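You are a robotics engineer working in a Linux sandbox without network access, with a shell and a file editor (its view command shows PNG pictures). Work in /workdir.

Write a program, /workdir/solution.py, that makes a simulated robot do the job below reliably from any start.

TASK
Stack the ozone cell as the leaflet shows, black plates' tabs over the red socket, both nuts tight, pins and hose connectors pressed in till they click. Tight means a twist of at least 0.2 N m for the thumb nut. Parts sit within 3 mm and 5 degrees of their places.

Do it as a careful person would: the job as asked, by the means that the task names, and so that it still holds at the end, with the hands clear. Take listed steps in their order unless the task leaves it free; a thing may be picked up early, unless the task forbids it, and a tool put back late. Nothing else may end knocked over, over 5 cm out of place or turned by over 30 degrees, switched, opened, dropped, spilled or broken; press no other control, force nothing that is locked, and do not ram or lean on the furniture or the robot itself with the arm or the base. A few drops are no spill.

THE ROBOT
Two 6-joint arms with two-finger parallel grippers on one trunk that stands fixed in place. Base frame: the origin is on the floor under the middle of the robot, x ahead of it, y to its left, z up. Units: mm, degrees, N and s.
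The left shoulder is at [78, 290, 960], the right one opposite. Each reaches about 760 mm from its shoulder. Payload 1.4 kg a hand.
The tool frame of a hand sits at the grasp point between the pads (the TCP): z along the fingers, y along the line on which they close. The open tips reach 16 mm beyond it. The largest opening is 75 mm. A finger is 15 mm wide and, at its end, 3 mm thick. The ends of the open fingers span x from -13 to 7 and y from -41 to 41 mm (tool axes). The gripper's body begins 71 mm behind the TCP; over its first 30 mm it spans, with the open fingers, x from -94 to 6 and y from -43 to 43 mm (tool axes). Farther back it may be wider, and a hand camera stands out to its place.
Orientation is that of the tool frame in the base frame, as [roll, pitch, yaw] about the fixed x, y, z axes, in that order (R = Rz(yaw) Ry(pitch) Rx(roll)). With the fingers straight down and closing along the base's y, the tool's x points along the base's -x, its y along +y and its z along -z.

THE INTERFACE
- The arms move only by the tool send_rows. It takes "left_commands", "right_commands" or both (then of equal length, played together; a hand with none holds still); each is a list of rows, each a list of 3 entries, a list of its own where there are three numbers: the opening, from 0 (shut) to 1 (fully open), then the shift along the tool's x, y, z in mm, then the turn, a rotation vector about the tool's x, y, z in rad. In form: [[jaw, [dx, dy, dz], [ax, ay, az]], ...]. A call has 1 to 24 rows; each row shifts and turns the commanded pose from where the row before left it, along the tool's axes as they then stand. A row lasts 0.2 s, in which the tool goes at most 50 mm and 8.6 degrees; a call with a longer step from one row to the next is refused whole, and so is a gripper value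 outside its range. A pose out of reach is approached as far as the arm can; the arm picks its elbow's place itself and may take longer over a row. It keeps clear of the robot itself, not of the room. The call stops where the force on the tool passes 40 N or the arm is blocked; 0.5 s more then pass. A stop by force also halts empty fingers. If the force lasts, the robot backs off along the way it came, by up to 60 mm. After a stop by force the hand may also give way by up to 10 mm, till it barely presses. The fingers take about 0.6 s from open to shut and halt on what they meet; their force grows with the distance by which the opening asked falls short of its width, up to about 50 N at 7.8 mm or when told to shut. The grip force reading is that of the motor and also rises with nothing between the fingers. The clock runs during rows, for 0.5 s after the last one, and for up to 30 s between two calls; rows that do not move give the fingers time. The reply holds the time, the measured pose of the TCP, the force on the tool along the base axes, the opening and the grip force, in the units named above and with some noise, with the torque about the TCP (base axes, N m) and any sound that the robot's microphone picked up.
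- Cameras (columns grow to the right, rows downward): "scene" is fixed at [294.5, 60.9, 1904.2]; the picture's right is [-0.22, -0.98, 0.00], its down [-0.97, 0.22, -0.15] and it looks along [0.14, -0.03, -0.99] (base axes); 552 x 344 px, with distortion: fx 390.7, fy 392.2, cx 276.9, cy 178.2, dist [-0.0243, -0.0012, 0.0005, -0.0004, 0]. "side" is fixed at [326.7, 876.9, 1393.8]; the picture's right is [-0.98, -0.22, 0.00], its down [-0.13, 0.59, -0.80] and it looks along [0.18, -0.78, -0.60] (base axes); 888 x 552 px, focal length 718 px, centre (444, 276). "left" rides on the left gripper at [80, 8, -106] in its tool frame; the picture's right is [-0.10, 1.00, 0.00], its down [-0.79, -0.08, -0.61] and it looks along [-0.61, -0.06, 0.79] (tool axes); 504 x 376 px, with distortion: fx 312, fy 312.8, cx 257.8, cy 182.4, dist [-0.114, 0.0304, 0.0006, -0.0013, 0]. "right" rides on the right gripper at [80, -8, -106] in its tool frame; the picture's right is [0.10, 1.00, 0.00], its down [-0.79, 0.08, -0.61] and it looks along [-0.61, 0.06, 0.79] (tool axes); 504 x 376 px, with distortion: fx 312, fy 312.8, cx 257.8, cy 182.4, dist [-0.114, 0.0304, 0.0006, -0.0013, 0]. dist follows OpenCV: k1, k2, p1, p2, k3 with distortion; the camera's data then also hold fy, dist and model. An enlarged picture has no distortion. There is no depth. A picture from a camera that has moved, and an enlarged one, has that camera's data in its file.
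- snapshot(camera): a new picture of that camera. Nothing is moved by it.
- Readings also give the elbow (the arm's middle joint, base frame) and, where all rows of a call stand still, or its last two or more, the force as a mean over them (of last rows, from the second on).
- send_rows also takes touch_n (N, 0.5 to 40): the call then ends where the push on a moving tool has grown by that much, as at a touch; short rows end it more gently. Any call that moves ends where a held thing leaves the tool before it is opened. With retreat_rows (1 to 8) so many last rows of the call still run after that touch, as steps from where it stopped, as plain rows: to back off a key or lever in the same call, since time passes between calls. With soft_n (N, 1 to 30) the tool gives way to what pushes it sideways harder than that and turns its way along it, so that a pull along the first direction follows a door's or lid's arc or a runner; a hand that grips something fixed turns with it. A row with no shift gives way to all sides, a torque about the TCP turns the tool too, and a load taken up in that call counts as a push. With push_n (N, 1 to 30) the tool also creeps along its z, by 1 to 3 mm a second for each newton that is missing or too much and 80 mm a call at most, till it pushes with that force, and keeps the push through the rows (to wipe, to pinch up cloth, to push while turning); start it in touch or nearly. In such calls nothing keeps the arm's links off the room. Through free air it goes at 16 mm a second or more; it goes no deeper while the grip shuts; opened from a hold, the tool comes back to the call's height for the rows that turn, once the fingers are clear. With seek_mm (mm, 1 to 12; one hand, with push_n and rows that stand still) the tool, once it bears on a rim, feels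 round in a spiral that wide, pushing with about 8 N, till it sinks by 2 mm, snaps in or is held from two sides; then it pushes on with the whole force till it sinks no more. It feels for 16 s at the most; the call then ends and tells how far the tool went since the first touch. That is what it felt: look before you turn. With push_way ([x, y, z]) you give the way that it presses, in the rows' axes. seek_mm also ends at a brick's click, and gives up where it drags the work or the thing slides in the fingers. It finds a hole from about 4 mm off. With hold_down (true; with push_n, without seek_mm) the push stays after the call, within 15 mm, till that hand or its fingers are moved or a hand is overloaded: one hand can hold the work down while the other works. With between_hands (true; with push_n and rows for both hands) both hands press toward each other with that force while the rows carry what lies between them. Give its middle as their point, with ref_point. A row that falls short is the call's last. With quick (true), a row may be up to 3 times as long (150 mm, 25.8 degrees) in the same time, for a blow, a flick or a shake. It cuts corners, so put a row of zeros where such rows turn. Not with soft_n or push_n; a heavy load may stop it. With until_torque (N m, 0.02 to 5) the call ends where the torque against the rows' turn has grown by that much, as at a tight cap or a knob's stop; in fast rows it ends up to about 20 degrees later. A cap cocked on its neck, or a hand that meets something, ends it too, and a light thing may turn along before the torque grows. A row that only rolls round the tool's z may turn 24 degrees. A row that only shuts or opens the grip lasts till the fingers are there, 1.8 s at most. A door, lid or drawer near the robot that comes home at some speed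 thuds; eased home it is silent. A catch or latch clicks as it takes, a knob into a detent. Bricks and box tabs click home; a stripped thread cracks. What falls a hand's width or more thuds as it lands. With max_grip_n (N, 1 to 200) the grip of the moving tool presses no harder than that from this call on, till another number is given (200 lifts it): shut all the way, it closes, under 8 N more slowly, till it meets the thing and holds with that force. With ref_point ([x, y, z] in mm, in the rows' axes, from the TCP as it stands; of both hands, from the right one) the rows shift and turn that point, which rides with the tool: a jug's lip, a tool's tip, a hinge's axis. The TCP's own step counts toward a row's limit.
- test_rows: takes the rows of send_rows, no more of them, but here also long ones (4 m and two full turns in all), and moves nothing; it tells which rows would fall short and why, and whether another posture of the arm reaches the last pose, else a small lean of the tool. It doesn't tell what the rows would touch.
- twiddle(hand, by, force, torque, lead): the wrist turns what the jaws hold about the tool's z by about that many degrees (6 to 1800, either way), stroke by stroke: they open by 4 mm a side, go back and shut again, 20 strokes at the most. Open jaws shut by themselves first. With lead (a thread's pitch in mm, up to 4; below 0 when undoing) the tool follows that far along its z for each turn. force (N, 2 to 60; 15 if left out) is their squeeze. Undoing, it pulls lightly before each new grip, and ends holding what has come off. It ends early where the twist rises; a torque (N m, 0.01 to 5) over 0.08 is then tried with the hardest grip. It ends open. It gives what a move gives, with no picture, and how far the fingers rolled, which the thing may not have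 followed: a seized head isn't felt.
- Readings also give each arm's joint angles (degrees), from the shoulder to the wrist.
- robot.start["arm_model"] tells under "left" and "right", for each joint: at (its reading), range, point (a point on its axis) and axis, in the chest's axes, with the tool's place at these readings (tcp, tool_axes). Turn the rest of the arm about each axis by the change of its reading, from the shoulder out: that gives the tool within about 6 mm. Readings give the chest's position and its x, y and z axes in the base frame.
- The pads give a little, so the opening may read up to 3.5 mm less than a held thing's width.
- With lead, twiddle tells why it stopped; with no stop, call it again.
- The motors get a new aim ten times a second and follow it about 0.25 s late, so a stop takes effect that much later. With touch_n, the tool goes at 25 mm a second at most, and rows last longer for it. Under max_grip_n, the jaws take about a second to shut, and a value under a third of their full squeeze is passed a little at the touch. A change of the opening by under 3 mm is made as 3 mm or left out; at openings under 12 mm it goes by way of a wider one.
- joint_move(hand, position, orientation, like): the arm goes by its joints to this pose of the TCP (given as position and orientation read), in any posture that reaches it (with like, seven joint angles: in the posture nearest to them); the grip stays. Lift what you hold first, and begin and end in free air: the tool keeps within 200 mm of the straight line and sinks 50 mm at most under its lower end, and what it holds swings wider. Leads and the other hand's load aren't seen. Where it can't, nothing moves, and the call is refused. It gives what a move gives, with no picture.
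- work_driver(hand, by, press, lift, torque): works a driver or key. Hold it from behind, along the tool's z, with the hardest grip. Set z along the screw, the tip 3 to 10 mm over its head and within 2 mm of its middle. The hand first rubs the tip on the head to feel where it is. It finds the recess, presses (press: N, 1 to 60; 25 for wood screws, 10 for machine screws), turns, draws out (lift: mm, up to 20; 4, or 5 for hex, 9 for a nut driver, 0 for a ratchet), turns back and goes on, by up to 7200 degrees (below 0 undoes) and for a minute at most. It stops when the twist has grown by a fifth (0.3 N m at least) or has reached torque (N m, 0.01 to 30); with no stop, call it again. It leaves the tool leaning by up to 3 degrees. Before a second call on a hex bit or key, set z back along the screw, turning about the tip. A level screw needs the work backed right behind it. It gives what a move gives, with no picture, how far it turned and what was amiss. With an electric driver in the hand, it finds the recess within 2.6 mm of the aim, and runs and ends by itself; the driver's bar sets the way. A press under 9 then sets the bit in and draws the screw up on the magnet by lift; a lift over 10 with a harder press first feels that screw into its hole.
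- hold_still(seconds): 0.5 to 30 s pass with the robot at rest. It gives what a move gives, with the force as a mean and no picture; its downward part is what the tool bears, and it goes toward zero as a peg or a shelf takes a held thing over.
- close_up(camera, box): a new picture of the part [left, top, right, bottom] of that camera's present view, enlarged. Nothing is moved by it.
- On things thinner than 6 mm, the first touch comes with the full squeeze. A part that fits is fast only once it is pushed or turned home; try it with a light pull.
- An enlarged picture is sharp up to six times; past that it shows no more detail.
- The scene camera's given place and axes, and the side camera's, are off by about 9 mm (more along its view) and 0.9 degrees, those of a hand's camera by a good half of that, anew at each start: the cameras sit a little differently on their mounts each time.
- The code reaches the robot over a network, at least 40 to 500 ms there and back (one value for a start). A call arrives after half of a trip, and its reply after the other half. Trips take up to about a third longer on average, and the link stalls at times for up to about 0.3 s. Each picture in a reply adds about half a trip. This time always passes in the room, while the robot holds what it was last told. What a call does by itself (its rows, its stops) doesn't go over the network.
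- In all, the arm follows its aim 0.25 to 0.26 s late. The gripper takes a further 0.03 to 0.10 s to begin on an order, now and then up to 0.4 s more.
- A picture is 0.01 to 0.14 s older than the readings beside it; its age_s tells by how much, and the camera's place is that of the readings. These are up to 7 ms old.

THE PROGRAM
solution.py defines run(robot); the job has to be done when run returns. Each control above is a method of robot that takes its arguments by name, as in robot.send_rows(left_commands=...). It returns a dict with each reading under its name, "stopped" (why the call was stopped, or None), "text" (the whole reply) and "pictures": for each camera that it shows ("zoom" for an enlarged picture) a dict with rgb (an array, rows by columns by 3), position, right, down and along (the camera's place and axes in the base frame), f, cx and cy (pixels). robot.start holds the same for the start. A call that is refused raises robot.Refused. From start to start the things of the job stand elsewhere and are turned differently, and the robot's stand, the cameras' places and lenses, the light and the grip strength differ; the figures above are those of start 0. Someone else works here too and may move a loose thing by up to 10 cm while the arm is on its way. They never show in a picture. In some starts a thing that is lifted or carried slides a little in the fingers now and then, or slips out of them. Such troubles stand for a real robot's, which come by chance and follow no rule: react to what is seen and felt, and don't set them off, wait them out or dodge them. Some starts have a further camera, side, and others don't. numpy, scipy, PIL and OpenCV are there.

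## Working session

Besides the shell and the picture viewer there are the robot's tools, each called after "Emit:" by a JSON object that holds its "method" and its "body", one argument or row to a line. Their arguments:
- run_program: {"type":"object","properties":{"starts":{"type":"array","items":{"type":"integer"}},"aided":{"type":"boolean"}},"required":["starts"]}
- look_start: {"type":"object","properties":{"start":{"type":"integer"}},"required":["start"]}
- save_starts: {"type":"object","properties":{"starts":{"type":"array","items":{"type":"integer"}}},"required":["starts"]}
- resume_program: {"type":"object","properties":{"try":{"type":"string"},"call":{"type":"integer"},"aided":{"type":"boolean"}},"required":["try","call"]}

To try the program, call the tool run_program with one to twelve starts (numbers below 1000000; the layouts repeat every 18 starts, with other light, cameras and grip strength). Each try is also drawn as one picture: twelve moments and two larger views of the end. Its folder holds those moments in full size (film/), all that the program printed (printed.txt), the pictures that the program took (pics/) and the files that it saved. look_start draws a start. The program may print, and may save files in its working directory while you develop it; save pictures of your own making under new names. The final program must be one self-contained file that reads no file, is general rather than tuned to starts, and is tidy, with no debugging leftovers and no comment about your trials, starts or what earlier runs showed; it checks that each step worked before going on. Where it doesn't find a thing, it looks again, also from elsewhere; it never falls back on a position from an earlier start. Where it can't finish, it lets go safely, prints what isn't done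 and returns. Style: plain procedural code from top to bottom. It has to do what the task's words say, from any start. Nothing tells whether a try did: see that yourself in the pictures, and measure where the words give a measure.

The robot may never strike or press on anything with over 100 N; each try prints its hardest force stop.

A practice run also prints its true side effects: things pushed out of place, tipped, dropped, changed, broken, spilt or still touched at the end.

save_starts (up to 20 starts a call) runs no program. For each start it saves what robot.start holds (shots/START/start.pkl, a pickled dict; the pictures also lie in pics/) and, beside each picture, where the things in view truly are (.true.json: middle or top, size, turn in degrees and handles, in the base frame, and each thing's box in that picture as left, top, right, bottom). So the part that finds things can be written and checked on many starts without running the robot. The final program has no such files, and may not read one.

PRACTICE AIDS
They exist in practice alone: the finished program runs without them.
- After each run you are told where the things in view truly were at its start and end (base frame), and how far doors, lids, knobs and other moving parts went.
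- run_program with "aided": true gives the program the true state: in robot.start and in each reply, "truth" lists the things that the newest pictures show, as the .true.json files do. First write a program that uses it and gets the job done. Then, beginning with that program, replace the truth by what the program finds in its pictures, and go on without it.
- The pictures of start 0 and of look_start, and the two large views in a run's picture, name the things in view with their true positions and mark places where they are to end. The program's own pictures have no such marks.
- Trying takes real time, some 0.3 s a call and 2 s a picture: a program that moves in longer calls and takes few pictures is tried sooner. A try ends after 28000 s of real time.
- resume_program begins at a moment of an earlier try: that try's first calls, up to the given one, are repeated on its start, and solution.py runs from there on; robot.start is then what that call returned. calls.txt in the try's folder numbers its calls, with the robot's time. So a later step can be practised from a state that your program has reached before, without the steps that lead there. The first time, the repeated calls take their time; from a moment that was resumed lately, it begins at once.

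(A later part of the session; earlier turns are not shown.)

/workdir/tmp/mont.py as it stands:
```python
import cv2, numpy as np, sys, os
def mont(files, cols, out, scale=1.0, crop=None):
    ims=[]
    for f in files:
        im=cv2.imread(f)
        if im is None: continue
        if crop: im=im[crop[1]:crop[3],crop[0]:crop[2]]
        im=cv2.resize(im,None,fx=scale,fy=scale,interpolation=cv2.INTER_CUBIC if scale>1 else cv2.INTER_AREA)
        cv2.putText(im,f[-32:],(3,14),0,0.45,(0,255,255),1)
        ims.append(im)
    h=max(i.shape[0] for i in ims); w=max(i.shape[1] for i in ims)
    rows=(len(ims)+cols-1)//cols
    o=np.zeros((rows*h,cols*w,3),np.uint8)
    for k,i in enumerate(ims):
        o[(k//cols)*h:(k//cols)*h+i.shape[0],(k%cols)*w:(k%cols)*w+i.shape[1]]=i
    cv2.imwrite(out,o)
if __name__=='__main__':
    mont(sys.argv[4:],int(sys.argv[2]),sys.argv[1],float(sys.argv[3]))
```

Emit:
{"method": "run_program", "body": {
  "starts": [0],
  "aided": true
}}

```text
start 0: the program ran to its end; ended at 2 s after 10 calls; force stops 0; side effects: none; picture: runs/002_start0/film.png
truly, at the start (base frame, mm): cell gasket middle [444.0, 368.0, 759.0], turned -89.0 degrees; anode plate middle [610.0, 387.0, 758.0], turned -89.0 degrees; cell gasket middle [527.0, 369.0, 759.0], turned -89.0 degrees; cathode plate middle [693.0, 388.0, 758.0], turned -89.0 degrees; cell gasket middle [400.0, -180.0, 759.0], turned -90.0 degrees; anode plate middle [649.0, -163.0, 758.0], turned -90.0 degrees; cell gasket middle [483.0, -180.0, 759.0], turned -90.0 degrees; cathode plate middle [566.0, -163.0, 758.0], turned -90.0 degrees; cell gasket middle [717.0, 22.0, 759.0], turned -90.0 degrees; end plate middle [667.0, 190.0, 749.0], turned 94.0 degrees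; spacer bush middle [481.0, -63.0, 745.0], turned 43.0 degrees; spacer bush middle [380.0, 376.0, 745.0], turned -109.0 degrees; thumb nut middle [440.0, -18.0, 748.0], turned 90.0 degrees; hose connector middle [364.0, -434.0, 748.0], turned -147.0 degrees; red terminal pin middle [471.0, -353.0, 787.0], turned -158.0 degrees; thumb nut middle [413.0, 33.0, 748.0], turned 88.0 degrees
truly, at the end (base frame, mm): cell gasket middle [444.0, 368.0, 759.0], turned -89.0 degrees; anode plate middle [610.0, 387.0, 758.0], turned -89.0 degrees; cell gasket middle [527.0, 369.0, 759.0], turned -89.0 degrees; cathode plate middle [693.0, 388.0, 758.0], turned -89.0 degrees; cell gasket middle [400.0, -180.0, 759.0], turned -90.0 degrees; anode plate middle [649.0, -163.0, 758.0], turned -90.0 degrees; cell gasket middle [483.0, -180.0, 759.0], turned -90.0 degrees; cathode plate middle [566.0, -163.0, 758.0], turned -90.0 degrees; cell gasket middle [717.0, 22.0, 759.0], turned -90.0 degrees; end plate middle [667.0, 190.0, 749.0], turned 94.0 degrees; spacer bush middle [481.0, -63.0, 745.0], turned 43.0 degrees; spacer bush middle [380.0, 376.0, 745.0], turned -109.0 degrees; thumb nut middle [440.0, -18.0, 748.0], turned 90.0 degrees; hose connector middle [364.0, -434.0, 748.0], turned -147.0 degrees; red terminal pin middle [471.0, -353.0, 787.0], turned -158.0 degrees; thumb nut middle [413.0, 33.0, 748.0], turned 88.0 degrees
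array([ 0.144 , -0.0321, -0.9891]), 'f': 1124.8, 'cx': 485.1, 'cy': 525.2, 'age_s': 0.061}
b (552, 888, 3) {'position': array([ 326.7,  876.9, 1393.8]), 'right': array([-0.9756, -0.2195,  0.    ]), 'down': array([-0.1321,  0.587 , -0.7987]), 'along': array([ 0.1753, -0.7793, -0.6017]), 'f': 1132.3, 'cx': 700.3, 'cy': 372.2, 'age_s': 0.057}
c (552, 888, 3) {'position': array([ 326.7,  876.9, 1393.8]), 'right': array([-0.9756, -0.2195,  0.    ]), 'down': array([-0.1321,  0.587 , -0.7987]), 'along': array([ 0.1753, -0.7793, -0.6017]), 'f': 2477.0, 'cx': 1531.8, 'cy': 607.2, 'age_s': 0.048}
d (552, 888, 3) {'position': array([ 326.7,  876.9, 1393.8]), 'right': array([-0.9756, -0.2195,  0.    ]), 'down': array([-0.1321,  0.587 , -0.7987]), 'along': array([ 0.1753, -0.7793, -0.6017]), 'f': 2477.0, 'cx': 1320.3, 'cy': 814.2, 'age_s': 0.049}
e (552, 888, 3) {'position': array([ 326.7,  876.9, 1393.8]), 'right': array([-0.9756, -0.2195,  0.    ]), 'down': array([-0.1321,  0.587 , -0.7987]), 'along': array([ 0.1753, -0.7793, -0.6017]), 'f': 2201.8, 'cx': 1361.6, 'cy': 233.1, 'age_s': 0.05}
f (552, 888, 3) {'position': array([ 326.7,  876.9, 1393.8]), 'right': array([-0.9756, -0.2195,  0.    ]), 'down': array([-0.1321,  0.587 , -0.7987]), 'along': array([ 0.1753, -0.7793, -0.6017]), 'f': 1981.6, 'cx': 1020.8, 'cy': 430.6, 'age_s': 0.097}
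g (552, 888, 3) {'position': array([ 326.7,  876.9, 1393.8]), 'right': array([-0.9756, -0.2195,  0.    ]), 'down': array([-0.1321,  0.587 , -0.7987]), 'along': array([ 0.1753, -0.7793, -0.6017]), 'f': 2477.0, 'cx': 561.3, 'cy': 262.2, 'age_s': 0.108}
h (552, 888, 3) {'position': array([ 326.7,  876.9, 1393.8]), 'right': array([-0.9756, -0.2195,  0.    ]), 'down': array([-0.1321,  0.587 , -0.7987]), 'along': array([ 0.1753, -0.7793, -0.6017]), 'f': 3963.2, 'cx': 79.7, 'cy': 971.5, 'age_s': 0.052}
i (347, 552, 3) {'position': array([ 294.5,   60.9, 1904.2]), 'right': array([-0.2178, -0.976 ,  0.    ]), 'down': array([-0.9653,  0.2154, -0.1475]), 'along': array([ 0.144 , -0.0321, -0.9891]), 'f': 1938.6, 'cx': 446.9, 'cy': 313.0, 'age_s': 0.095}
j (347, 552, 3) {'position': array([ 294.5,   60.9, 1904.2]), 'right': array([-0.2178, -0.976 ,  0.    ]), 'down': array([-0.9653,  0.2154, -0.1475]), 'along': array([ 0.144 , -0.0321, -0.9891]), 'f': 1588.9, 'cx': -227.2, 'cy': 278.1, 'age_s': 0.076}
4.07 times; it has an f, cx and cy of its own dict_keys(['stopped', 'text', '4.07 times; it has an f, cx and cy of its own', 'truth', 'pictures'])
```

```bash
cd /workdir; ls -R runs | head -60; cat runs/002_start0/calls.txt
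```

```text
runs:
002_start0

runs/002_start0:
calls.txt
film
film.png
pics
printed.txt
solution.py
z_a.png
z_b.png
z_c.png
z_d.png
z_e.png
z_f.png
z_g.png
z_h.png
z_i.png
z_j.png

runs/002_start0/film:
00_0s.png
01_0s.png
02_0s.png
03_0s.png
04_0s.png
05_0s.png
06_2s.png
07_2s.png
08_2s.png
09_2s.png
10_2s.png
11_2s.png

runs/002_start0/pics:
000_left.json
000_left.png
000_right.json
000_right.png
000_scene.json
000_scene.png
000_side.json
000_side.png
001_zoom.json
001_zoom.png
002_zoom.json
002_zoom.png
003_zoom.json
003_zoom.png
004_zoom.json
004_zoom.png
005_zoom.json
005_zoom.png
006_zoom.json
006_zoom.png
007_zoom.json
007_zoom.png
008_zoom.json
008_zoom.png
1 0.1 s close_up
2 0.3 s close_up
3 0.5 s close_up
4 0.7 s close_up
5 0.9 s close_up
6 1.0 s close_up
7 1.2 s close_up
8 1.5 s close_up
9 1.7 s close_up
10 1.8 s close_up
```

View /workdir/runs/002_start0/z_a.png

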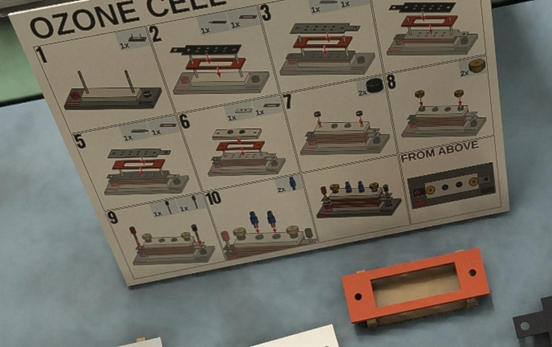

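View /workdir/runs/002_start0/z_g.png

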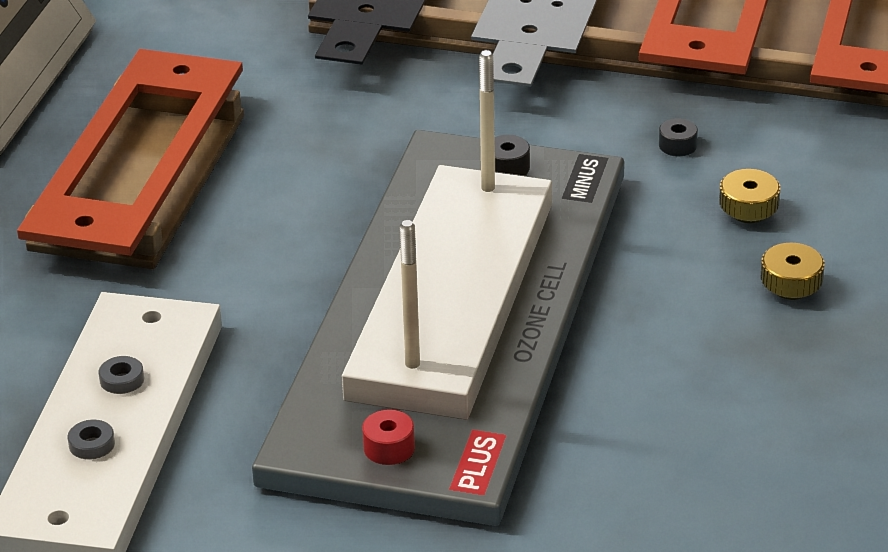

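View /workdir/runs/002_start0/z_h.png

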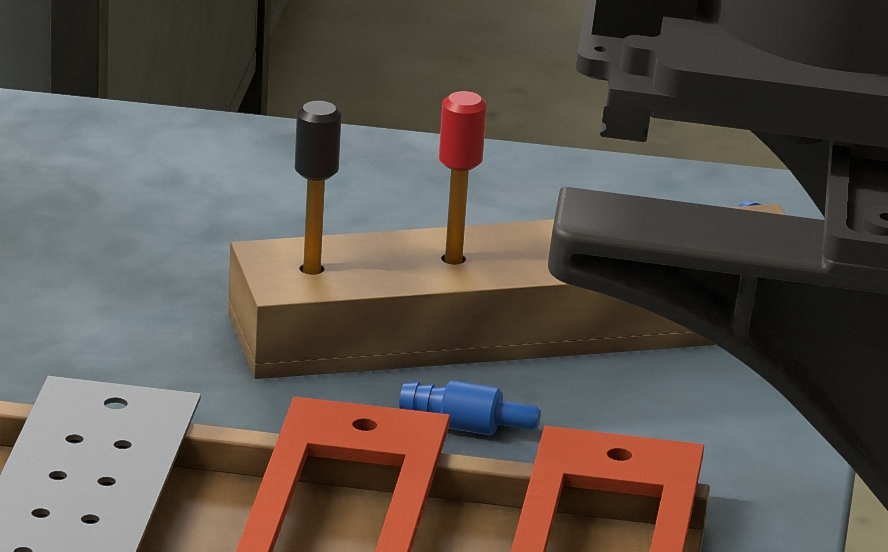

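View /workdir/runs/002_start0/film.png

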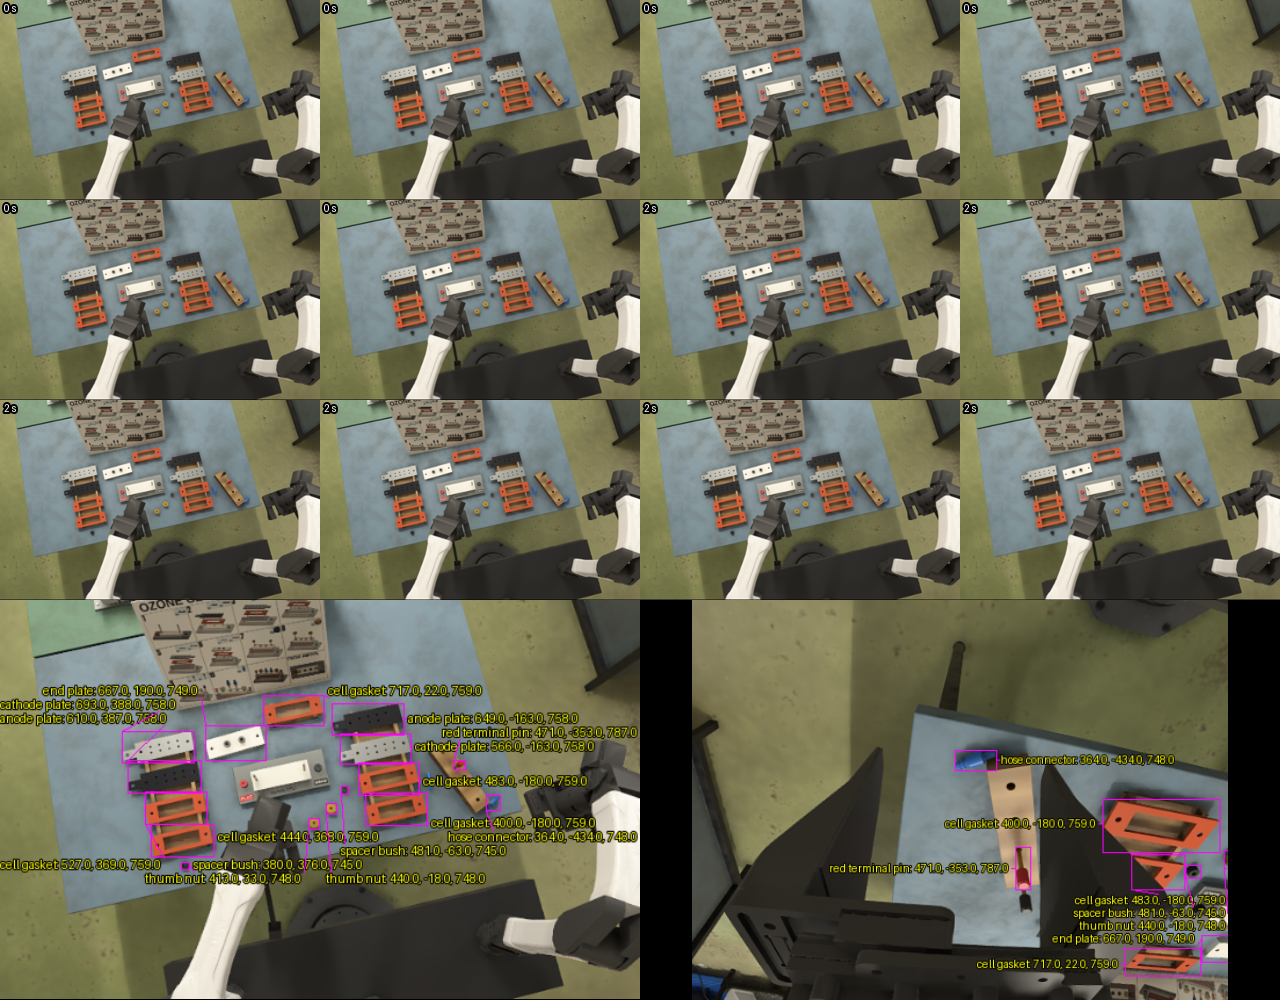

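```bash
cd /workdir; cat > solution.py <<'E'
import numpy as np, cv2
from scipy.spatial.transform import Rotation as Rot
def run(robot):
    s=robot.start
    r=robot.joint_move(hand='right',position=[560,-60,1040],orientation=[180,-15,180])
    print(r['text'])
    r=robot.snapshot(camera='right')
    p=r['pictures']['right']
    cv2.imwrite('r0.png',p['rgb'][:,:,::-1])
    r=robot.joint_move(hand='left',position=[640,150,1000],orientation=[180,30,180])
    print(r['text'])
    r=robot.snapshot(camera='left')
    p=r['pictures']['left']
    cv2.imwrite('l0.png',p['rgb'][:,:,::-1])
E
cat > solution.py <<'E'
import numpy as np, cv2
def run(robot):
    k=0
    for j in range(3):
        for i in range(4):
            x0=194+i*32.5; y0=40+j*23.5
            r=robot.close_up(camera='scene',box=[int(x0-4),int(y0-3),int(x0+37),int(y0+26)])
            cv2.imwrite(f'z_{k:02d}.png',r['pictures']['zoom']['rgb'][:,:,::-1]); k+=1
    R=lambda o: __import__('scipy.spatial.transform').spatial.transform.Rotation.from_euler('xyz',o,degrees=True).as_matrix()
    for o in ([180,20,180],[180,-20,180]): print(o,R(o))
E
```

```text
(no output)
```

Emit:
{"method": "run_program", "body": {
  "starts": [2]
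}}

```text
start 2: the program ran to its end; ended at 3 s after 12 calls; force stops 0; side effects: none; picture: runs/003_start2/film.png
truly, at the start (base frame, mm): cell gasket middle [410.0, 327.0, 759.0], turned -79.0 degrees; anode plate middle [570.0, 375.0, 758.0], turned -79.0 degrees; cell gasket middle [492.0, 342.0, 759.0], turned -79.0 degrees; cathode plate middle [651.0, 390.0, 758.0], turned -79.0 degrees; cell gasket middle [364.0, -254.0, 759.0], turned -86.0 degrees; anode plate middle [611.0, -221.0, 758.0], turned -86.0 degrees; cell gasket middle [446.0, -248.0, 759.0], turned -86.0 degrees; cathode plate middle [528.0, -226.0, 758.0], turned -86.0 degrees; cell gasket middle [617.0, -37.0, 759.0], turned -107.0 degrees; end plate middle [653.0, 147.0, 749.0], turned -67.0 degrees; spacer bush middle [327.0, 110.0, 745.0], turned 61.0 degrees; spacer bush middle [382.0, 106.0, 745.0], turned -33.0 degrees; thumb nut middle [392.0, 183.0, 748.0], turned 23.0 degrees; hose connector middle [454.0, -468.0, 748.0], turned -17.0 degrees; red terminal pin middle [463.0, -402.0, 787.0], turned -175.0 degrees; thumb nut middle [345.0, 21.0, 748.0], turned 44.0 degrees
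truly, at the end (base frame, mm): cell gasket middle [410.0, 327.0, 759.0], turned -79.0 degrees; anode plate middle [570.0, 375.0, 758.0], turned -79.0 degrees; cell gasket middle [492.0, 342.0, 759.0], turned -79.0 degrees; cathode plate middle [651.0, 390.0, 758.0], turned -79.0 degrees; cell gasket middle [364.0, -254.0, 759.0], turned -86.0 degrees; anode plate middle [611.0, -221.0, 758.0], turned -86.0 degrees; cell gasket middle [446.0, -248.0, 759.0], turned -86.0 degrees; cathode plate middle [528.0, -226.0, 758.0], turned -86.0 degrees; cell gasket middle [617.0, -37.0, 759.0], turned -107.0 degrees; end plate middle [653.0, 147.0, 749.0], turned -67.0 degrees; spacer bush middle [327.0, 110.0, 745.0], turned 61.0 degrees; spacer bush middle [382.0, 106.0, 745.0], turned -33.0 degrees; thumb nut middle [392.0, 183.0, 748.0], turned 23.0 degrees; hose connector middle [454.0, -468.0, 748.0], turned -17.0 degrees; red terminal pin middle [463.0, -402.0, 787.0], turned -175.0 degrees; thumb nut middle [345.0, 21.0, 748.0], turned 44.0 degrees
[180, 20, 180] [[-9.39692621e-01  8.05792925e-17  3.42020143e-01]
 [ 1.15079156e-16  1.00000000e+00  8.05792925e-17]
 [-3.42020143e-01  1.15079156e-16 -9.39692621e-01]]
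[180, -20, 180] [[-9.39692621e-01  1.64350067e-16 -3.42020143e-01]
 [ 1.15079156e-16  1.00000000e+00  1.64350067e-16]
 [ 3.42020143e-01  1.15079156e-16 -9.39692621e-01]]
```

```bash
cd /workdir; python3 tmp/mont.py tmp/m1.png 4 0.9 runs/003_start2/z_*.png
```

```text
(no output)
```

View /workdir/tmp/m1.png

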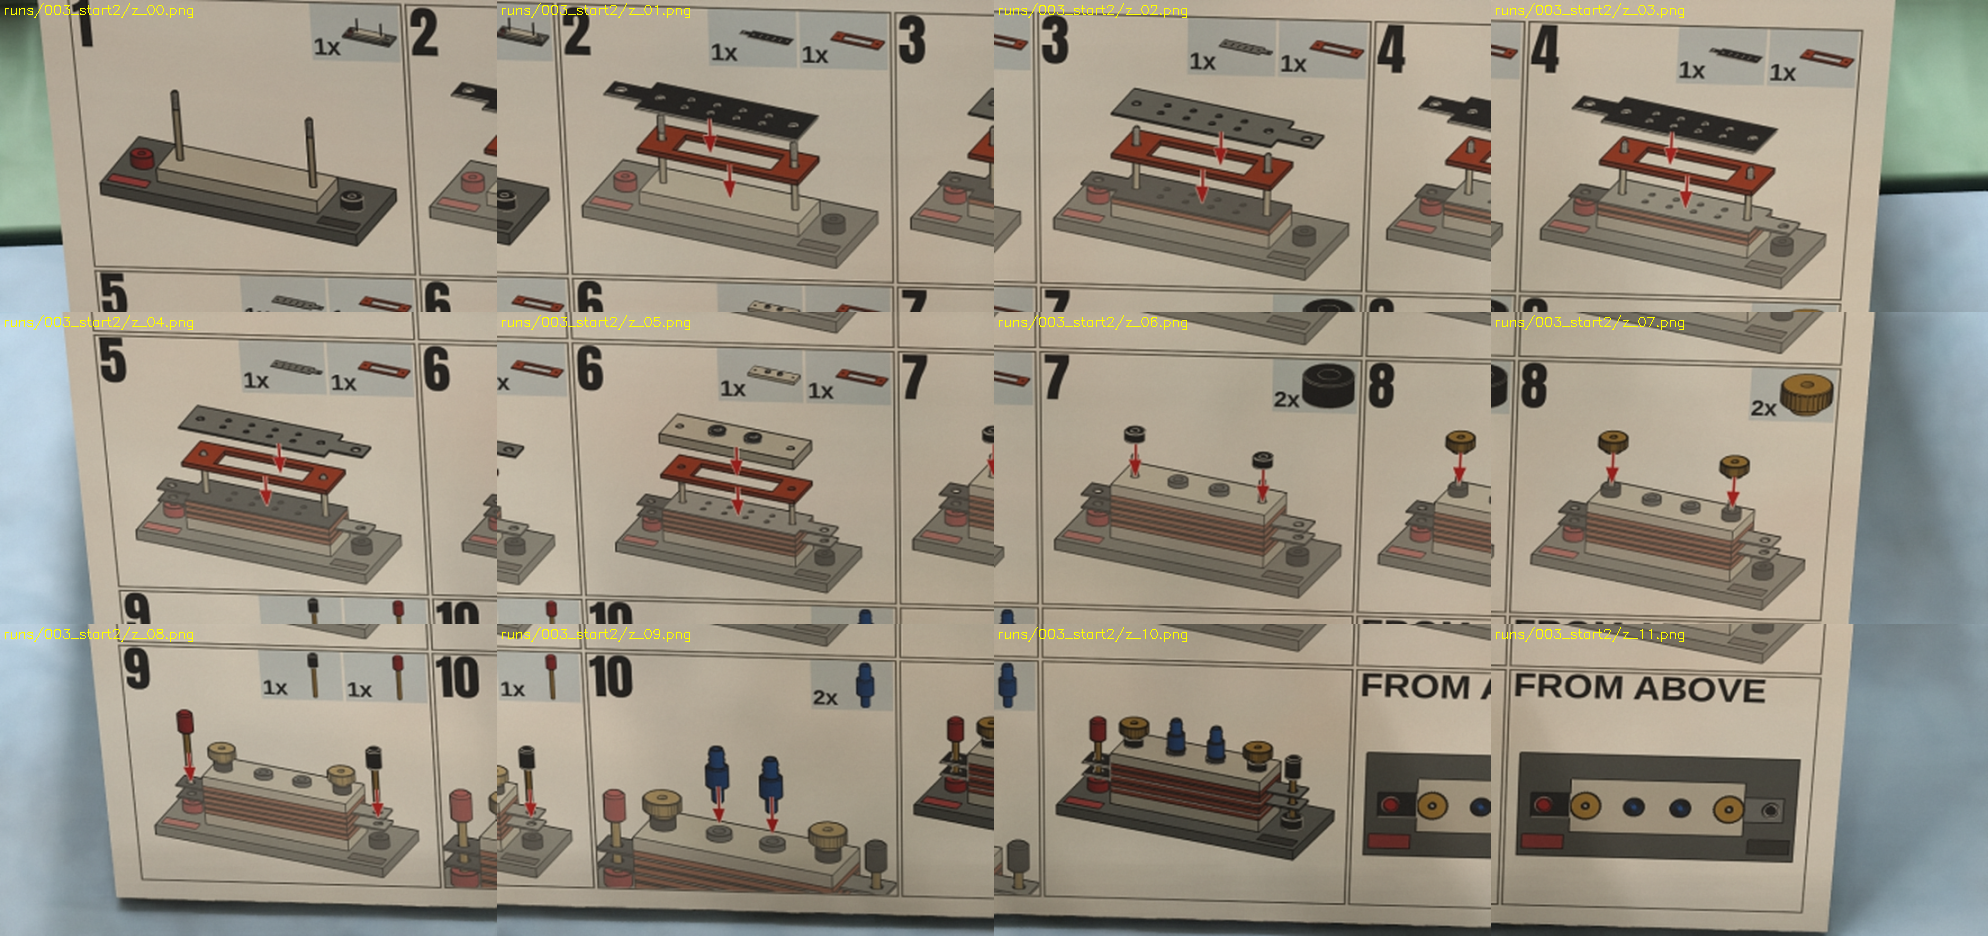

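```bash
cd /workdir
cat > tmp/reach.py <<'E'
import json,glob,pickle,numpy as np
for s in range(18):
    st=pickle.load(open(f'shots/{s}/start.pkl','rb'))
    th={}
    for f in sorted(glob.glob(f'shots/{s}/pics/*.true.json')):
        for t in json.load(open(f))['things']:
            th[(t['name'],tuple(t['centre']))]=t
    L=np.array(st['arm_model']['left']['point'][0][:2]); R=np.array(st['arm_model']['right']['point'][0][:2])
    out=[]
    for k in sorted(th):
        c=np.array(k[1][:2]); dl=np.linalg.norm(c-L); dr=np.linalg.norm(c-R)
        out.append('%s:%s%d'%(k[0].split()[0][:3] if k[0][:4]!='cell' else 'g','L' if dl<dr else 'R',min(dl,dr)))
    print(s,st['chest position'],L,R,list(st['pictures']),np.round(st['pictures']['scene']['position']),st['pictures']['scene']['f'],st['pictures']['left']['f'],st['pictures']['left']['rgb'].shape)
    print('    ',' '.join(out))
E
python3 tmp/reach.py
```

```text
0 [0.1, 0.1, 959.9] [ 60. 300.] [  60. -300.] ['scene', 'right', 'left', 'side'] [ 294.   61. 1904.] 390.7 312.0 (376, 504, 3)
     ano:L556 ano:R604 cat:R524 cat:L639 g:R360 g:L389 g:R439 g:L472 g:L713 end:L616 hos:R332 red:R414 spa:L328 spa:R483 thu:L442 thu:R473
1 [-0.0, -0.1, 959.7] [ 60. 300.] [  60. -300.] ['scene', 'right', 'left', 'side'] [ 381. -286. 2218.] 459.5 312.0 (376, 504, 3)
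     ano:L418 ano:L572 cat:L493 cat:L518 g:L270 g:L338 g:L453 g:L464 g:L486 end:L422 hos:L585 red:L653 spa:L231 spa:L352 thu:L178 thu:L225
2 [-0.1, -0.0, 959.8] [ 60. 300.] [  60. -300.] ['scene', 'right', 'left', 'side'] [ -61.   18. 2192.] 459.5 312.0 (376, 504, 3)
     ano:L515 ano:R556 cat:R473 cat:L597 g:R307 g:L351 g:R389 g:L434 g:R615 end:L612 hos:R428 red:R415 spa:L327 spa:L375 thu:L398 thu:L352
3 [0.0, -0.1, 960.1] [ 60. 300.] [  60. -300.] ['scene', 'right', 'left', 'side'] [ 150.  109. 1894.] 402.5 312.0 (376, 504, 3)
     ano:L532 ano:R554 cat:R473 cat:L614 g:R309 g:L365 g:R388 g:L449 g:R643 end:L604 hos:R472 red:R446 spa:R347 spa:L471 thu:L346 thu:L367
4 [0.2, 0.2, 960.0] [ 60. 300.] [  60. -300.] ['scene', 'right', 'left', 'side'] [  58.  152. 2236.] 459.5 312.0 (376, 504, 3)
     ano:L467 ano:R511 cat:R434 cat:L542 g:R277 g:L316 g:R351 g:L386 g:L585 end:L551 hos:L353 red:R368 spa:R408 spa:L332 thu:L232 thu:L292
5 [-0.0, -0.0, 960.1] [ 60. 300.] [  60. -300.] ['scene', 'right', 'left', 'side'] [ 768. -144. 1846.] 334.7 312.0 (376, 504, 3)
     ano:L539 ano:R593 cat:R510 cat:L622 g:R344 g:L377 g:R427 g:L459 g:R640 end:L654 hos:R664 red:R481 spa:L435 spa:L514 thu:L378 thu:R450
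6 [-0.1, 0.2, 959.9] [ 60. 300.] [  60. -300.] ['scene', 'right', 'left', 'side'] [  96.  -91. 2233.] 459.5 312.0 (376, 504, 3)
     ano:L471 ano:R602 cat:R522 cat:L554 g:L305 g:R362 g:L387 g:R439 g:R632 end:L584 hos:R641 red:R482 spa:L331 spa:R427 thu:L430 thu:R405
7 [0.1, 0.0, 960.0] [ 60. 300.] [  60. -300.] ['scene', 'right', 'left', 'side'] [ 246.   -6. 1860.] 341.5 312.0 (376, 504, 3)
     ano:L457 ano:R548 cat:R465 cat:L537 g:L293 g:R300 g:L371 g:R382 g:R607 end:L591 hos:R595 red:R473 spa:L363 spa:L404 thu:L395 thu:R447
8 [0.0, 0.0, 960.0] [ 60. 300.] [  60. -300.] ['scene', 'right', 'left', 'side'] [ 696. -183. 2155.] 459.5 312.0 (376, 504, 3)
     ano:L422 ano:R484 cat:R406 cat:L504 g:R248 g:L257 g:R322 g:L338 g:L599 end:L546 hos:R495 red:R373 spa:L290 spa:L336 thu:L342 thu:R420
9 [0.1, -0.1, 960.0] [ 60. 300.] [  60. -300.] ['scene', 'right', 'left', 'side'] [ 218.  -56. 1850.] 334.8 312.0 (376, 504, 3)
     ano:L464 ano:R575 cat:R493 cat:L546 g:L297 g:R327 g:L379 g:R409 g:R641 end:L580 hos:R357 red:R445 spa:R404 spa:L383 thu:L321 thu:L402
10 [0.1, 0.0, 960.0] [ 60. 300.] [  60. -300.] ['scene', 'right', 'left', 'side'] [ 602. -233. 2220.] 449.6 312.0 (376, 504, 3)
     ano:L564 ano:R602 cat:R523 cat:L647 g:R363 g:L398 g:R440 g:L480 g:L616 end:L575 hos:R256 red:R466 spa:L248 spa:L388 thu:L258 thu:L455
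11 [-0.0, -0.1, 960.0] [ 60. 300.] [  60. -300.] ['scene', 'right', 'left', 'side'] [ -24.   53. 2179.] 459.5 312.0 (376, 504, 3)
     ano:L460 ano:R523 cat:R446 cat:L534 g:R294 g:L315 g:R365 g:L381 g:L610 end:L555 hos:R592 red:R507 spa:L297 spa:L339 thu:L323 thu:R425
12 [0.1, -0.0, 960.0] [ 60. 300.] [  60. -300.] ['scene', 'right', 'left', 'side'] [ 282.   90. 1889.] 441.7 312.0 (376, 504, 3)
     ano:L493 ano:R600 cat:R523 cat:L572 g:L332 g:R368 g:L409 g:R441 g:L612 end:L618 hos:R297 red:R432 spa:L297 spa:L355 thu:R351 thu:L387
13 [0.0, 0.1, 959.9] [ 60. 300.] [  60. -300.] ['scene', 'right', 'left', 'side'] [  72.  131. 2226.] 459.5 312.0 (376, 504, 3)
     ano:L470 ano:R580 cat:R504 cat:L551 g:L307 g:R352 g:L386 g:R422 g:L602 end:L597 hos:R556 red:R461 spa:L387 spa:L425 thu:L402 thu:R680
14 [-0.0, -0.1, 960.1] [ 60. 300.] [  60. -300.] ['scene', 'right', 'left', 'side'] [ 266. -356. 1833.] 376.5 312.0 (376, 504, 3)
     ano:L486 ano:R545 cat:R465 cat:L568 g:R303 g:L320 g:R381 g:L402 g:L656 end:L596 hos:R569 red:R418 spa:L377 spa:L428 thu:L365 thu:L308
15 [-0.1, 0.1, 959.9] [ 60. 300.] [  60. -300.] ['scene', 'right', 'left', 'side'] [ 186.  136. 1916.] 438.0 312.0 (376, 504, 3)
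     ano:L533 ano:R587 cat:R509 cat:L615 g:R351 g:L366 g:R425 g:L449 g:L610 end:L556 hos:R539 red:R534 spa:L383 spa:L347 thu:L415 thu:L396
16 [-0.1, -0.2, 960.0] [ 60. 300.] [  60. -300.] ['scene', 'right', 'left', 'side'] [-205.  132. 2207.] 459.5 312.0 (376, 504, 3)
     ano:L537 ano:R578 cat:R504 cat:L608 g:R357 g:L398 g:R424 g:L460 g:L531 end:L494 hos:L286 red:R405 spa:L291 spa:L560 thu:L331 thu:L284
17 [0.2, 0.0, 960.0] [ 60. 300.] [  60. -300.] ['scene', 'right', 'left', 'side'] [ 106.  -89. 2226.] 459.5 312.0 (376, 504, 3)
     ano:L470 ano:R589 cat:R509 cat:L552 g:L307 g:R347 g:L389 g:R424 g:R659 end:L582 hos:R265 red:R476 spa:L316 spa:L393 thu:L387 thu:L475
```

```bash
cd /workdir; cat > solution.py <<'E'
import numpy as np, cv2, time, pickle
from scipy.spatial.transform import Rotation as Rot
def RR(o): return Rot.from_euler('xyz',o,degrees=True).as_matrix()
def run(robot):
    s=robot.start
    def show(tag,r,t0,full=False):
        print(tag,'real %.2f'%(time.time()-t0),'clock',r.get('clock'),r.get('left_position'),r.get('left_orientation'),r.get('left_force'),r['stopped'],list(r.get('pictures',{})))
        if full: print(r['text'])
    t=time.time(); r=robot.send_rows(left_commands=[[1,[0,0,0],[0,0,0]]]); show('zero',r,t,True)
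    t=time.time(); r=robot.send_rows(left_commands=[[1,[0,0,0],[0,0,0]]]); show('zero',r,t)
    t=time.time(); r=robot.send_rows(left_commands=[[1,[-25,0,20],[0,0,0]]]*4); show('move',r,t)
    t=time.time(); r=robot.send_rows(left_commands=[[1,[0,0,0],[0,0,0]]]); show('zero',r,t)
    t=time.time(); r=robot.hold_still(seconds=2); show('hold',r,t,True)
    for d in ([1,0,0],[1,0,0],[1,0,0],[1,0,0],[1,0,0],[-1,0,0],[-1,0,0],[-1,0,0],[-1,0,0],[-1,0,0],[0,1,0],[0,1,0],[0,1,0],[0,1,0],[0,-1,0],[0,-1,0],[0,-1,0],[0,-1,0],[0,0,1],[0,0,1],[0,0,1],[0,0,-1],[0,0,-1],[0,0,-1],[0,0,-1]):
        t=time.time(); r=robot.send_rows(left_commands=[[1,d,[0,0,0]]]); show(str(d),r,t)
    t=time.time(); r=robot.test_rows(left_commands=[[1,[-50,0,0],[0,0,0]]]*6); print(r['text'],time.time()-t, r.keys())
    t=time.time(); r=robot.snapshot(camera='left'); print(r['text'],time.time()-t, r.keys())
    t=time.time(); r=robot.close_up(camera='left',box=[0,0,504,376]); print(r['text'],time.time()-t, r.keys(), {k:v for k,v in r['pictures']['zoom'].items() if k!='rgb'})
    t=time.time(); r=robot.joint_move(hand='left',position=[450,100,900],orientation=[180,0,180]); show('jm',r,t,True)
    t=time.time(); r=robot.send_rows(left_commands=[[1,[0,0,0],[0,0,0]]]); show('zero',r,t)
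    t=time.time(); r=robot.send_rows(left_commands=[[0,[0,0,0],[0,0,0]]]); show('close',r,t,True)
    t=time.time(); r=robot.send_rows(left_commands=[[0,[0,0,0],[0,0,0]]]*20); show('zero20',r,t)
    t=time.time(); r=robot.snapshot(camera='left')
E
```

```text
(no output)
```

Emit:
{"method": "run_program", "body": {
  "starts": [0]
}}

```text
start 0: the program ran to its end; ended at 35 s after 38 calls; force stops 0; side effects: none; picture: runs/004_start0/film.png
truly, at the start (base frame, mm): cell gasket middle [444.0, 368.0, 759.0], turned -89.0 degrees; anode plate middle [610.0, 387.0, 758.0], turned -89.0 degrees; cell gasket middle [527.0, 369.0, 759.0], turned -89.0 degrees; cathode plate middle [693.0, 388.0, 758.0], turned -89.0 degrees; cell gasket middle [400.0, -180.0, 759.0], turned -90.0 degrees; anode plate middle [649.0, -163.0, 758.0], turned -90.0 degrees; cell gasket middle [483.0, -180.0, 759.0], turned -90.0 degrees; cathode plate middle [566.0, -163.0, 758.0], turned -90.0 degrees; cell gasket middle [717.0, 22.0, 759.0], turned -90.0 degrees; end plate middle [667.0, 190.0, 749.0], turned 94.0 degrees; spacer bush middle [481.0, -63.0, 745.0], turned 43.0 degrees; spacer bush middle [380.0, 376.0, 745.0], turned -109.0 degrees; thumb nut middle [440.0, -18.0, 748.0], turned 90.0 degrees; hose connector middle [364.0, -434.0, 748.0], turned -147.0 degrees; red terminal pin middle [471.0, -353.0, 787.0], turned -158.0 degrees; thumb nut middle [413.0, 33.0, 748.0], turned 88.0 degrees
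truly, at the end (base frame, mm): cell gasket middle [444.0, 368.0, 759.0], turned -89.0 degrees; anode plate middle [610.0, 387.0, 758.0], turned -89.0 degrees; cell gasket middle [527.0, 369.0, 759.0], turned -89.0 degrees; cathode plate middle [693.0, 388.0, 758.0], turned -89.0 degrees; cell gasket middle [400.0, -180.0, 759.0], turned -90.0 degrees; anode plate middle [649.0, -163.0, 758.0], turned -90.0 degrees; cell gasket middle [483.0, -180.0, 759.0], turned -90.0 degrees; cathode plate middle [566.0, -163.0, 758.0], turned -90.0 degrees; cell gasket middle [717.0, 22.0, 759.0], turned -90.0 degrees; end plate middle [667.0, 190.0, 749.0], turned 94.0 degrees; spacer bush middle [481.0, -63.0, 745.0], turned 43.0 degrees; spacer bush middle [380.0, 376.0, 745.0], turned -109.0 degrees; thumb nut middle [440.0, -18.0, 748.0], turned 90.0 degrees; hose connector middle [364.0, -434.0, 748.0], turned -147.0 degrees; red terminal pin middle [471.0, -353.0, 787.0], turned -158.0 degrees; thumb nut middle [413.0, 33.0, 748.0], turned 88.0 degrees
 mm and 0.0 degrees; no clear posture reaches the last pose from here) 0.11156511306762695 dict_keys(['stopped', 'text', 'left hand would fall short', 'pictures'])
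taken 2.6934561729431152 dict_keys(['stopped', 'text', 'taken', 'pictures'])
0.91 times; it has an f, cx and cy of its own 2.6614222526550293 dict_keys(['stopped', 'text', '0.91 times; it has an f, cx and cy of its own', 'pictures']) {'position': array([ 321.2,  152.7, 1027.2]), 'right': array([0.1018, 0.9948, 0.0028]), 'down': array([ 0.7804, -0.0816,  0.6199]), 'along': array([ 0.6169, -0.0609, -0.7847]), 'f': 282.5, 'cx': 256.8, 'cy': 182.7, 'age_s': 0.032}
jm real 0.28 clock 28.6 [449.8, 102.2, 903.4] [179.9, 0.6, 179.6] [-5.3, 2.0, -1.5] None []
clock: 28.6
left_position: [449.8, 102.2, 903.4]
left_orientation: [179.9, 0.6, 179.6]
left_force: [-5.3, 2.0, -1.5]
left_moment: [0.0, -0.02, -0.04]
left_grip_width: 75.0
left_grip_force: 0.0
left_joint angles: [24.7, 50.3, 0.0, 49.9, 79.3, 90.3, 24.3]
left_elbow: [263.1, 207.2, 1129.0]
right_position: [262.7, -464.7, 960.9]
right_orientation: [-179.2, -0.2, 179.8]
right_force: [0.0, 0.1, 0.4]
right_moment: [0.01, 0.0, -0.02]
right_grip_width: 75.0
right_grip_force: 0.1
right_joint angles: [-33.4, 5.3, 0.0, 103.4, 71.0, 90.7, -33.2]
right_elbow: [97.0, -324.0, 1222.9]
chest position: [0.1, 0.1, 959.9]
chest axes: [[1.0, 0.0, 0.0], [0.0, 1.0, 0.0], [0.0, 0.0, 1.0]]
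zero real 0.39 clock 29.4 [449.9, 102.1, 903.5] [179.9, 0.6, 179.6] [-2.2, 2.3, -0.6] None []
close real 2.25 clock 30.6 [450.2, 101.4, 902.6] [179.9, 0.5, -179.9] [-3.0, 1.2, -0.2] None []
clock: 30.6
left_position: [450.2, 101.4, 902.6]
left_orientation: [179.9, 0.5, -179.9]
left_force: [-3.0, 1.2, -0.2]
left_mean force: [-3.84, 1.75, -0.98]
left_moment: [-0.01, -0.05, -0.02]
left_grip_width: 0.0
left_grip_force: 35.0
left_joint angles: [24.7, 50.6, 0.0, 49.6, 79.4, 90.3, 24.7]
left_elbow: [263.9, 206.0, 1127.0]
right_position: [262.7, -464.7, 960.9]
right_orientation: [-179.2, -0.2, 179.8]
right_force: [0.0, 0.2, 0.2]
right_mean force: [0.03, -0.08, 0.19]
right_moment: [-0.01, -0.01, -0.03]
right_grip_width: 75.0
right_grip_force: 0.1
right_joint angles: [-33.4, 5.3, 0.0, 103.4, 71.0, 90.7, -33.2]
right_elbow: [97.0, -324.0, 1222.9]
left joints allow a turn about the tool's z of: [150.0, -90.0]
chest position: [0.1, 0.1, 959.9]
chest axes: [[1.0, 0.0, 0.0], [0.0, 1.0, 0.0], [0.0, 0.0, 1.0]]
zero20 real 0.71 clock 35.2 [450.4, 101.2, 902.7] [179.9, 0.5, 180.0] [-2.3, 1.9, -0.9] None []
```

```bash
cd /workdir; d=$(ls -d runs/* | tail -1); cat $d/printed.txt | cut -c1-260; ls $d/pics
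```

```text
zero real 0.21 clock 0.8 [301.8, 143.8, 998.6] [179.8, 0.2, 179.8] [0.4, 0.2, -0.6] None []
clock: 0.8
left_position: [301.8, 143.8, 998.6]
left_orientation: [179.8, 0.2, 179.8]
left_force: [0.4, 0.2, -0.6]
left_mean force: [-0.28, 0.16, -0.15]
left_moment: [0.02, 0.03, 0.0]
left_grip_width: 75.0
left_grip_force: 0.0
left_joint angles: [28.8, 11.8, 0.0, 87.3, 80.8, 90.3, 28.6]
left_elbow: [125.1, 263.9, 1218.0]
right_position: [262.9, -464.6, 960.9]
right_orientation: [-179.2, -0.2, 179.8]
right_force: [-0.9, -0.2, 0.3]
right_mean force: [0.1, -0.06, 0.24]
right_moment: [-0.04, 0.02, -0.04]
right_grip_width: 75.0
right_grip_force: 0.1
right_joint angles: [-33.3, 5.3, 0.0, 103.4, 71.0, 90.7, -33.2]
right_elbow: [97.0, -324.0, 1222.9]
left joints allow a turn about the tool's z of: [150.0, -90.0]
chest position: [0.1, 0.1, 959.9]
chest axes: [[1.0, 0.0, 0.0], [0.0, 1.0, 0.0], [0.0, 0.0, 1.0]]
zero real 0.18 clock 1.6 [301.8, 143.8, 998.6] [179.8, 0.2, 179.8] [-0.6, -0.5, 0.1] None []
move real 0.31 clock 3.0 [398.4, 144.2, 918.2] [179.6, 0.0, 179.9] [-2.2, 0.0, -0.6] None []
zero real 0.18 clock 3.9 [398.5, 144.2, 918.2] [179.6, 0.0, 179.9] [-1.4, 0.2, -0.9] None []
hold real 0.45 clock 6.5 [398.6, 144.2, 918.3] [179.6, 0.0, 179.9] [-2.2, 1.8, -0.4] None []
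clock: 6.5
left_position: [398.6, 144.2, 918.3]
left_orientation: [179.6, 0.0, 179.9]
left_force: [-2.2, 1.8, -0.4]
left_mean force: [-1.96, 0.79, -0.3]
left_moment: [0.05, 0.04, 0.02]
left_grip_width: 75.0
left_grip_force: 0.2
left_joint angles: [22.3, 32.7, 0.0, 76.4, 71.0, 90.4, 22.2]
left_elbow: [210.1, 238.0, 1182.0]
right_position: [262.8, -464.7, 960.9]
right_orientation: [-179.2, -0.2, 179.8]
right_force: [0.4, 0.2, 0.0]
right_mean force: [0.05, 0.01, 0.19]
right_moment: [0.0, 0.07, -0.03]
right_grip_width: 75.0
right_grip_force: 0.0
right_joint angles: [-33.4, 5.3, 0.0, 103.4, 71.0, 90.7, -33.2]
right_elbow: [97.0, -324.0, 1222.9]
chest position: [0.1, 0.1, 959.9]
chest axes: [[1.0, 0.0, 0.0], [0.0, 1.0, 0.0], [0.0, 0.0, 1.0]]
[1, 0, 0] real 0.68 clock 7.3 [398.5, 144.0, 918.4] [179.6, 0.1, 179.9] [-0.8, 0.7, 0.3] None []
[1, 0, 0] real 0.19 clock 8.1 [398.4, 143.7, 918.4] [179.6, 0.1, 179.8] [-1.3, 1.1, -1.1] None []
[1, 0, 0] real 0.18 clock 8.9 [398.6, 143.6, 918.3] [179.6, 0.1, 179.8] [-0.4, -0.4, -0.4] None []
[1, 0, 0] real 0.18 clock 9.8 [398.6, 143.8, 918.3] [179.6, 0.1, 179.8] [0.8, -0.9, 0.1] None []
[1, 0, 0] real 0.18 clock 10.6 [397.8, 143.7, 917.5] [179.6, 0.0, 179.8] [1.4, -0.7, 0.5] None []
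[-1, 0, 0] real 0.19 clock 11.4 [397.9, 144.0, 917.5] [179.6, 0.0, 179.8] [1.5, -1.0, 0.5] None []
[-1, 0, 0] real 0.19 clock 12.2 [397.9, 144.1, 917.5] [179.6, 0.0, 179.8] [-0.1, 0.6, -0.9] None []
[-1, 0, 0] real 1.16 clock 13.0 [397.9, 144.2, 917.4] [179.6, 0.0, 179.9] [-1.0, 0.0, -0.2] None []
[-1, 0, 0] real 0.18 clock 13.9 [399.0, 144.0, 918.8] [179.7, 0.2, 179.9] [-1.9, 0.4, -0.6] None []
[-1, 0, 0] real 0.18 clock 14.7 [399.1, 143.9, 918.8] [179.7, 0.2, 179.9] [-1.2, 0.6, 0.2] None []
[0, 1, 0] real 0.18 clock 15.5 [399.5, 144.4, 918.9] [179.7, 0.2, 179.8] [-1.0, 0.3, -1.0] None []
[0, 1, 0] real 0.18 clock 16.3 [400.6, 144.8, 919.3] [179.7, 0.3, 179.8] [-1.6, 1.2, -0.7] None []
[0, 1, 0] real 0.18 clock 17.1 [400.9, 146.0, 919.4] [179.7, 0.4, 179.8] [-1.4, 0.2, -1.2] None []
[0, 1, 0] real 0.17 clock 18.0 [401.0, 146.1, 919.4] [179.7, 0.4, 179.8] [-0.5, -0.2, 0.5] None []
[0, -1, 0] real 1.05 clock 18.8 [400.9, 145.8, 919.4] [179.7, 0.4, 179.8] [-1.1, 0.4, -0.1] None []
[0, -1, 0] real 0.17 clock 19.6 [401.0, 145.9, 919.5] [179.7, 0.4, 179.8] [-2.1, 0.3, -1.0] None []
[0, -1, 0] real 0.17 clock 20.4 [401.3, 145.3, 919.8] [179.7, 0.4, 179.7] [-1.3, -0.2, 0.0] None []
[0, -1, 0] real 0.18 clock 21.2 [401.1, 144.5, 919.7] [179.8, 0.5, 179.6] [-1.0, 1.2, 0.3] None []
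[0, 0, 1] real 0.18 clock 22.1 [401.2, 144.6, 919.7] [179.8, 0.5, 179.6] [-1.7, 0.4, -0.2] None []
[0, 0, 1] real 0.18 clock 22.9 [401.2, 144.6, 919.6] [179.8, 0.5, 179.6] [-0.8, 1.4, -0.5] None []
[0, 0, 1] real 0.17 clock 23.7 [401.6, 144.5, 919.5] [179.8, 0.6, 179.7] [-1.1, 0.5, 0.5] None []
[0, 0, -1] real 6.53 clock 24.5 [401.5, 144.4, 919.6] [179.8, 0.6, 179.6] [-1.4, 1.1, -0.8] None []
[0, 0, -1] real 0.24 clock 25.4 [401.6, 144.4, 919.6] [179.8, 0.5, 179.6] [-1.7, -0.1, -0.9] None []
[0, 0, -1] real 0.18 clock 26.2 [401.8, 144.2, 920.3] [179.8, 0.6, 179.6] [-2.0, 1.0, -0.4] None []
[0, 0, -1] real 0.18 clock 27.0 [402.0, 144.2, 921.0] [179.8, 0.6, 179.6] [-1.7, 0.7, -0.3] None []
left hand would fall short: row 2, 3, 4, 5, 6 (row 2: joint 4 at its end (1 is at the shoulder); short by 26.0 mm and 0.0 degrees; no clear posture reaches the last pose from here) 0.11156511306762695 dict_keys(['stopped', 'text', 'left hand would fall short',
taken 2.6934561729431152 dict_keys(['stopped', 'text', 'taken', 'pictures'])
0.91 times; it has an f, cx and cy of its own 2.6614222526550293 dict_keys(['stopped', 'text', '0.91 times; it has an f, cx and cy of its own', 'pictures']) {'position': array([ 321.2,  152.7, 1027.2]), 'right': array([0.1018, 0.9948, 0.0028]), 'down': array([
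jm real 0.28 clock 28.6 [449.8, 102.2, 903.4] [179.9, 0.6, 179.6] [-5.3, 2.0, -1.5] None []
clock: 28.6
left_position: [449.8, 102.2, 903.4]
left_orientation: [179.9, 0.6, 179.6]
left_force: [-5.3, 2.0, -1.5]
left_moment: [0.0, -0.02, -0.04]
left_grip_width: 75.0
left_grip_force: 0.0
left_joint angles: [24.7, 50.3, 0.0, 49.9, 79.3, 90.3, 24.3]
left_elbow: [263.1, 207.2, 1129.0]
right_position: [262.7, -464.7, 960.9]
right_orientation: [-179.2, -0.2, 179.8]
right_force: [0.0, 0.1, 0.4]
right_moment: [0.01, 0.0, -0.02]
right_grip_width: 75.0
right_grip_force: 0.1
right_joint angles: [-33.4, 5.3, 0.0, 103.4, 71.0, 90.7, -33.2]
right_elbow: [97.0, -324.0, 1222.9]
chest position: [0.1, 0.1, 959.9]
chest axes: [[1.0, 0.0, 0.0], [0.0, 1.0, 0.0], [0.0, 0.0, 1.0]]
zero real 0.39 clock 29.4 [449.9, 102.1, 903.5] [179.9, 0.6, 179.6] [-2.2, 2.3, -0.6] None []
close real 2.25 clock 30.6 [450.2, 101.4, 902.6] [179.9, 0.5, -179.9] [-3.0, 1.2, -0.2] None []
clock: 30.6
left_position: [450.2, 101.4, 902.6]
left_orientation: [179.9, 0.5, -179.9]
left_force: [-3.0, 1.2, -0.2]
left_mean force: [-3.84, 1.75, -0.98]
left_moment: [-0.01, -0.05, -0.02]
left_grip_width: 0.0
left_grip_force: 35.0
left_joint angles: [24.7, 50.6, 0.0, 49.6, 79.4, 90.3, 24.7]
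left_elbow: [263.9, 206.0, 1127.0]
right_position: [262.7, -464.7, 960.9]
right_orientation: [-179.2, -0.2, 179.8]
right_force: [0.0, 0.2, 0.2]
right_mean force: [0.03, -0.08, 0.19]
right_moment: [-0.01, -0.01, -0.03]
right_grip_width: 75.0
right_grip_force: 0.1
right_joint angles: [-33.4, 5.3, 0.0, 103.4, 71.0, 90.7, -33.2]
right_elbow: [97.0, -324.0, 1222.9]
left joints allow a turn about the tool's z of: [150.0, -90.0]
chest position: [0.1, 0.1, 959.9]
chest axes: [[1.0, 0.0, 0.0], [0.0, 1.0, 0.0], [0.0, 0.0, 1.0]]
zero20 real 0.71 clock 35.2 [450.4, 101.2, 902.7] [179.9, 0.5, 180.0] [-2.3, 1.9, -0.9] None []
000_left.json
000_left.png
000_right.json
000_right.png
000_scene.json
000_scene.png
000_side.json
000_side.png
036_left.json
036_left.png
037_zoom.json
037_zoom.png
044_left.json
044_left.png
```

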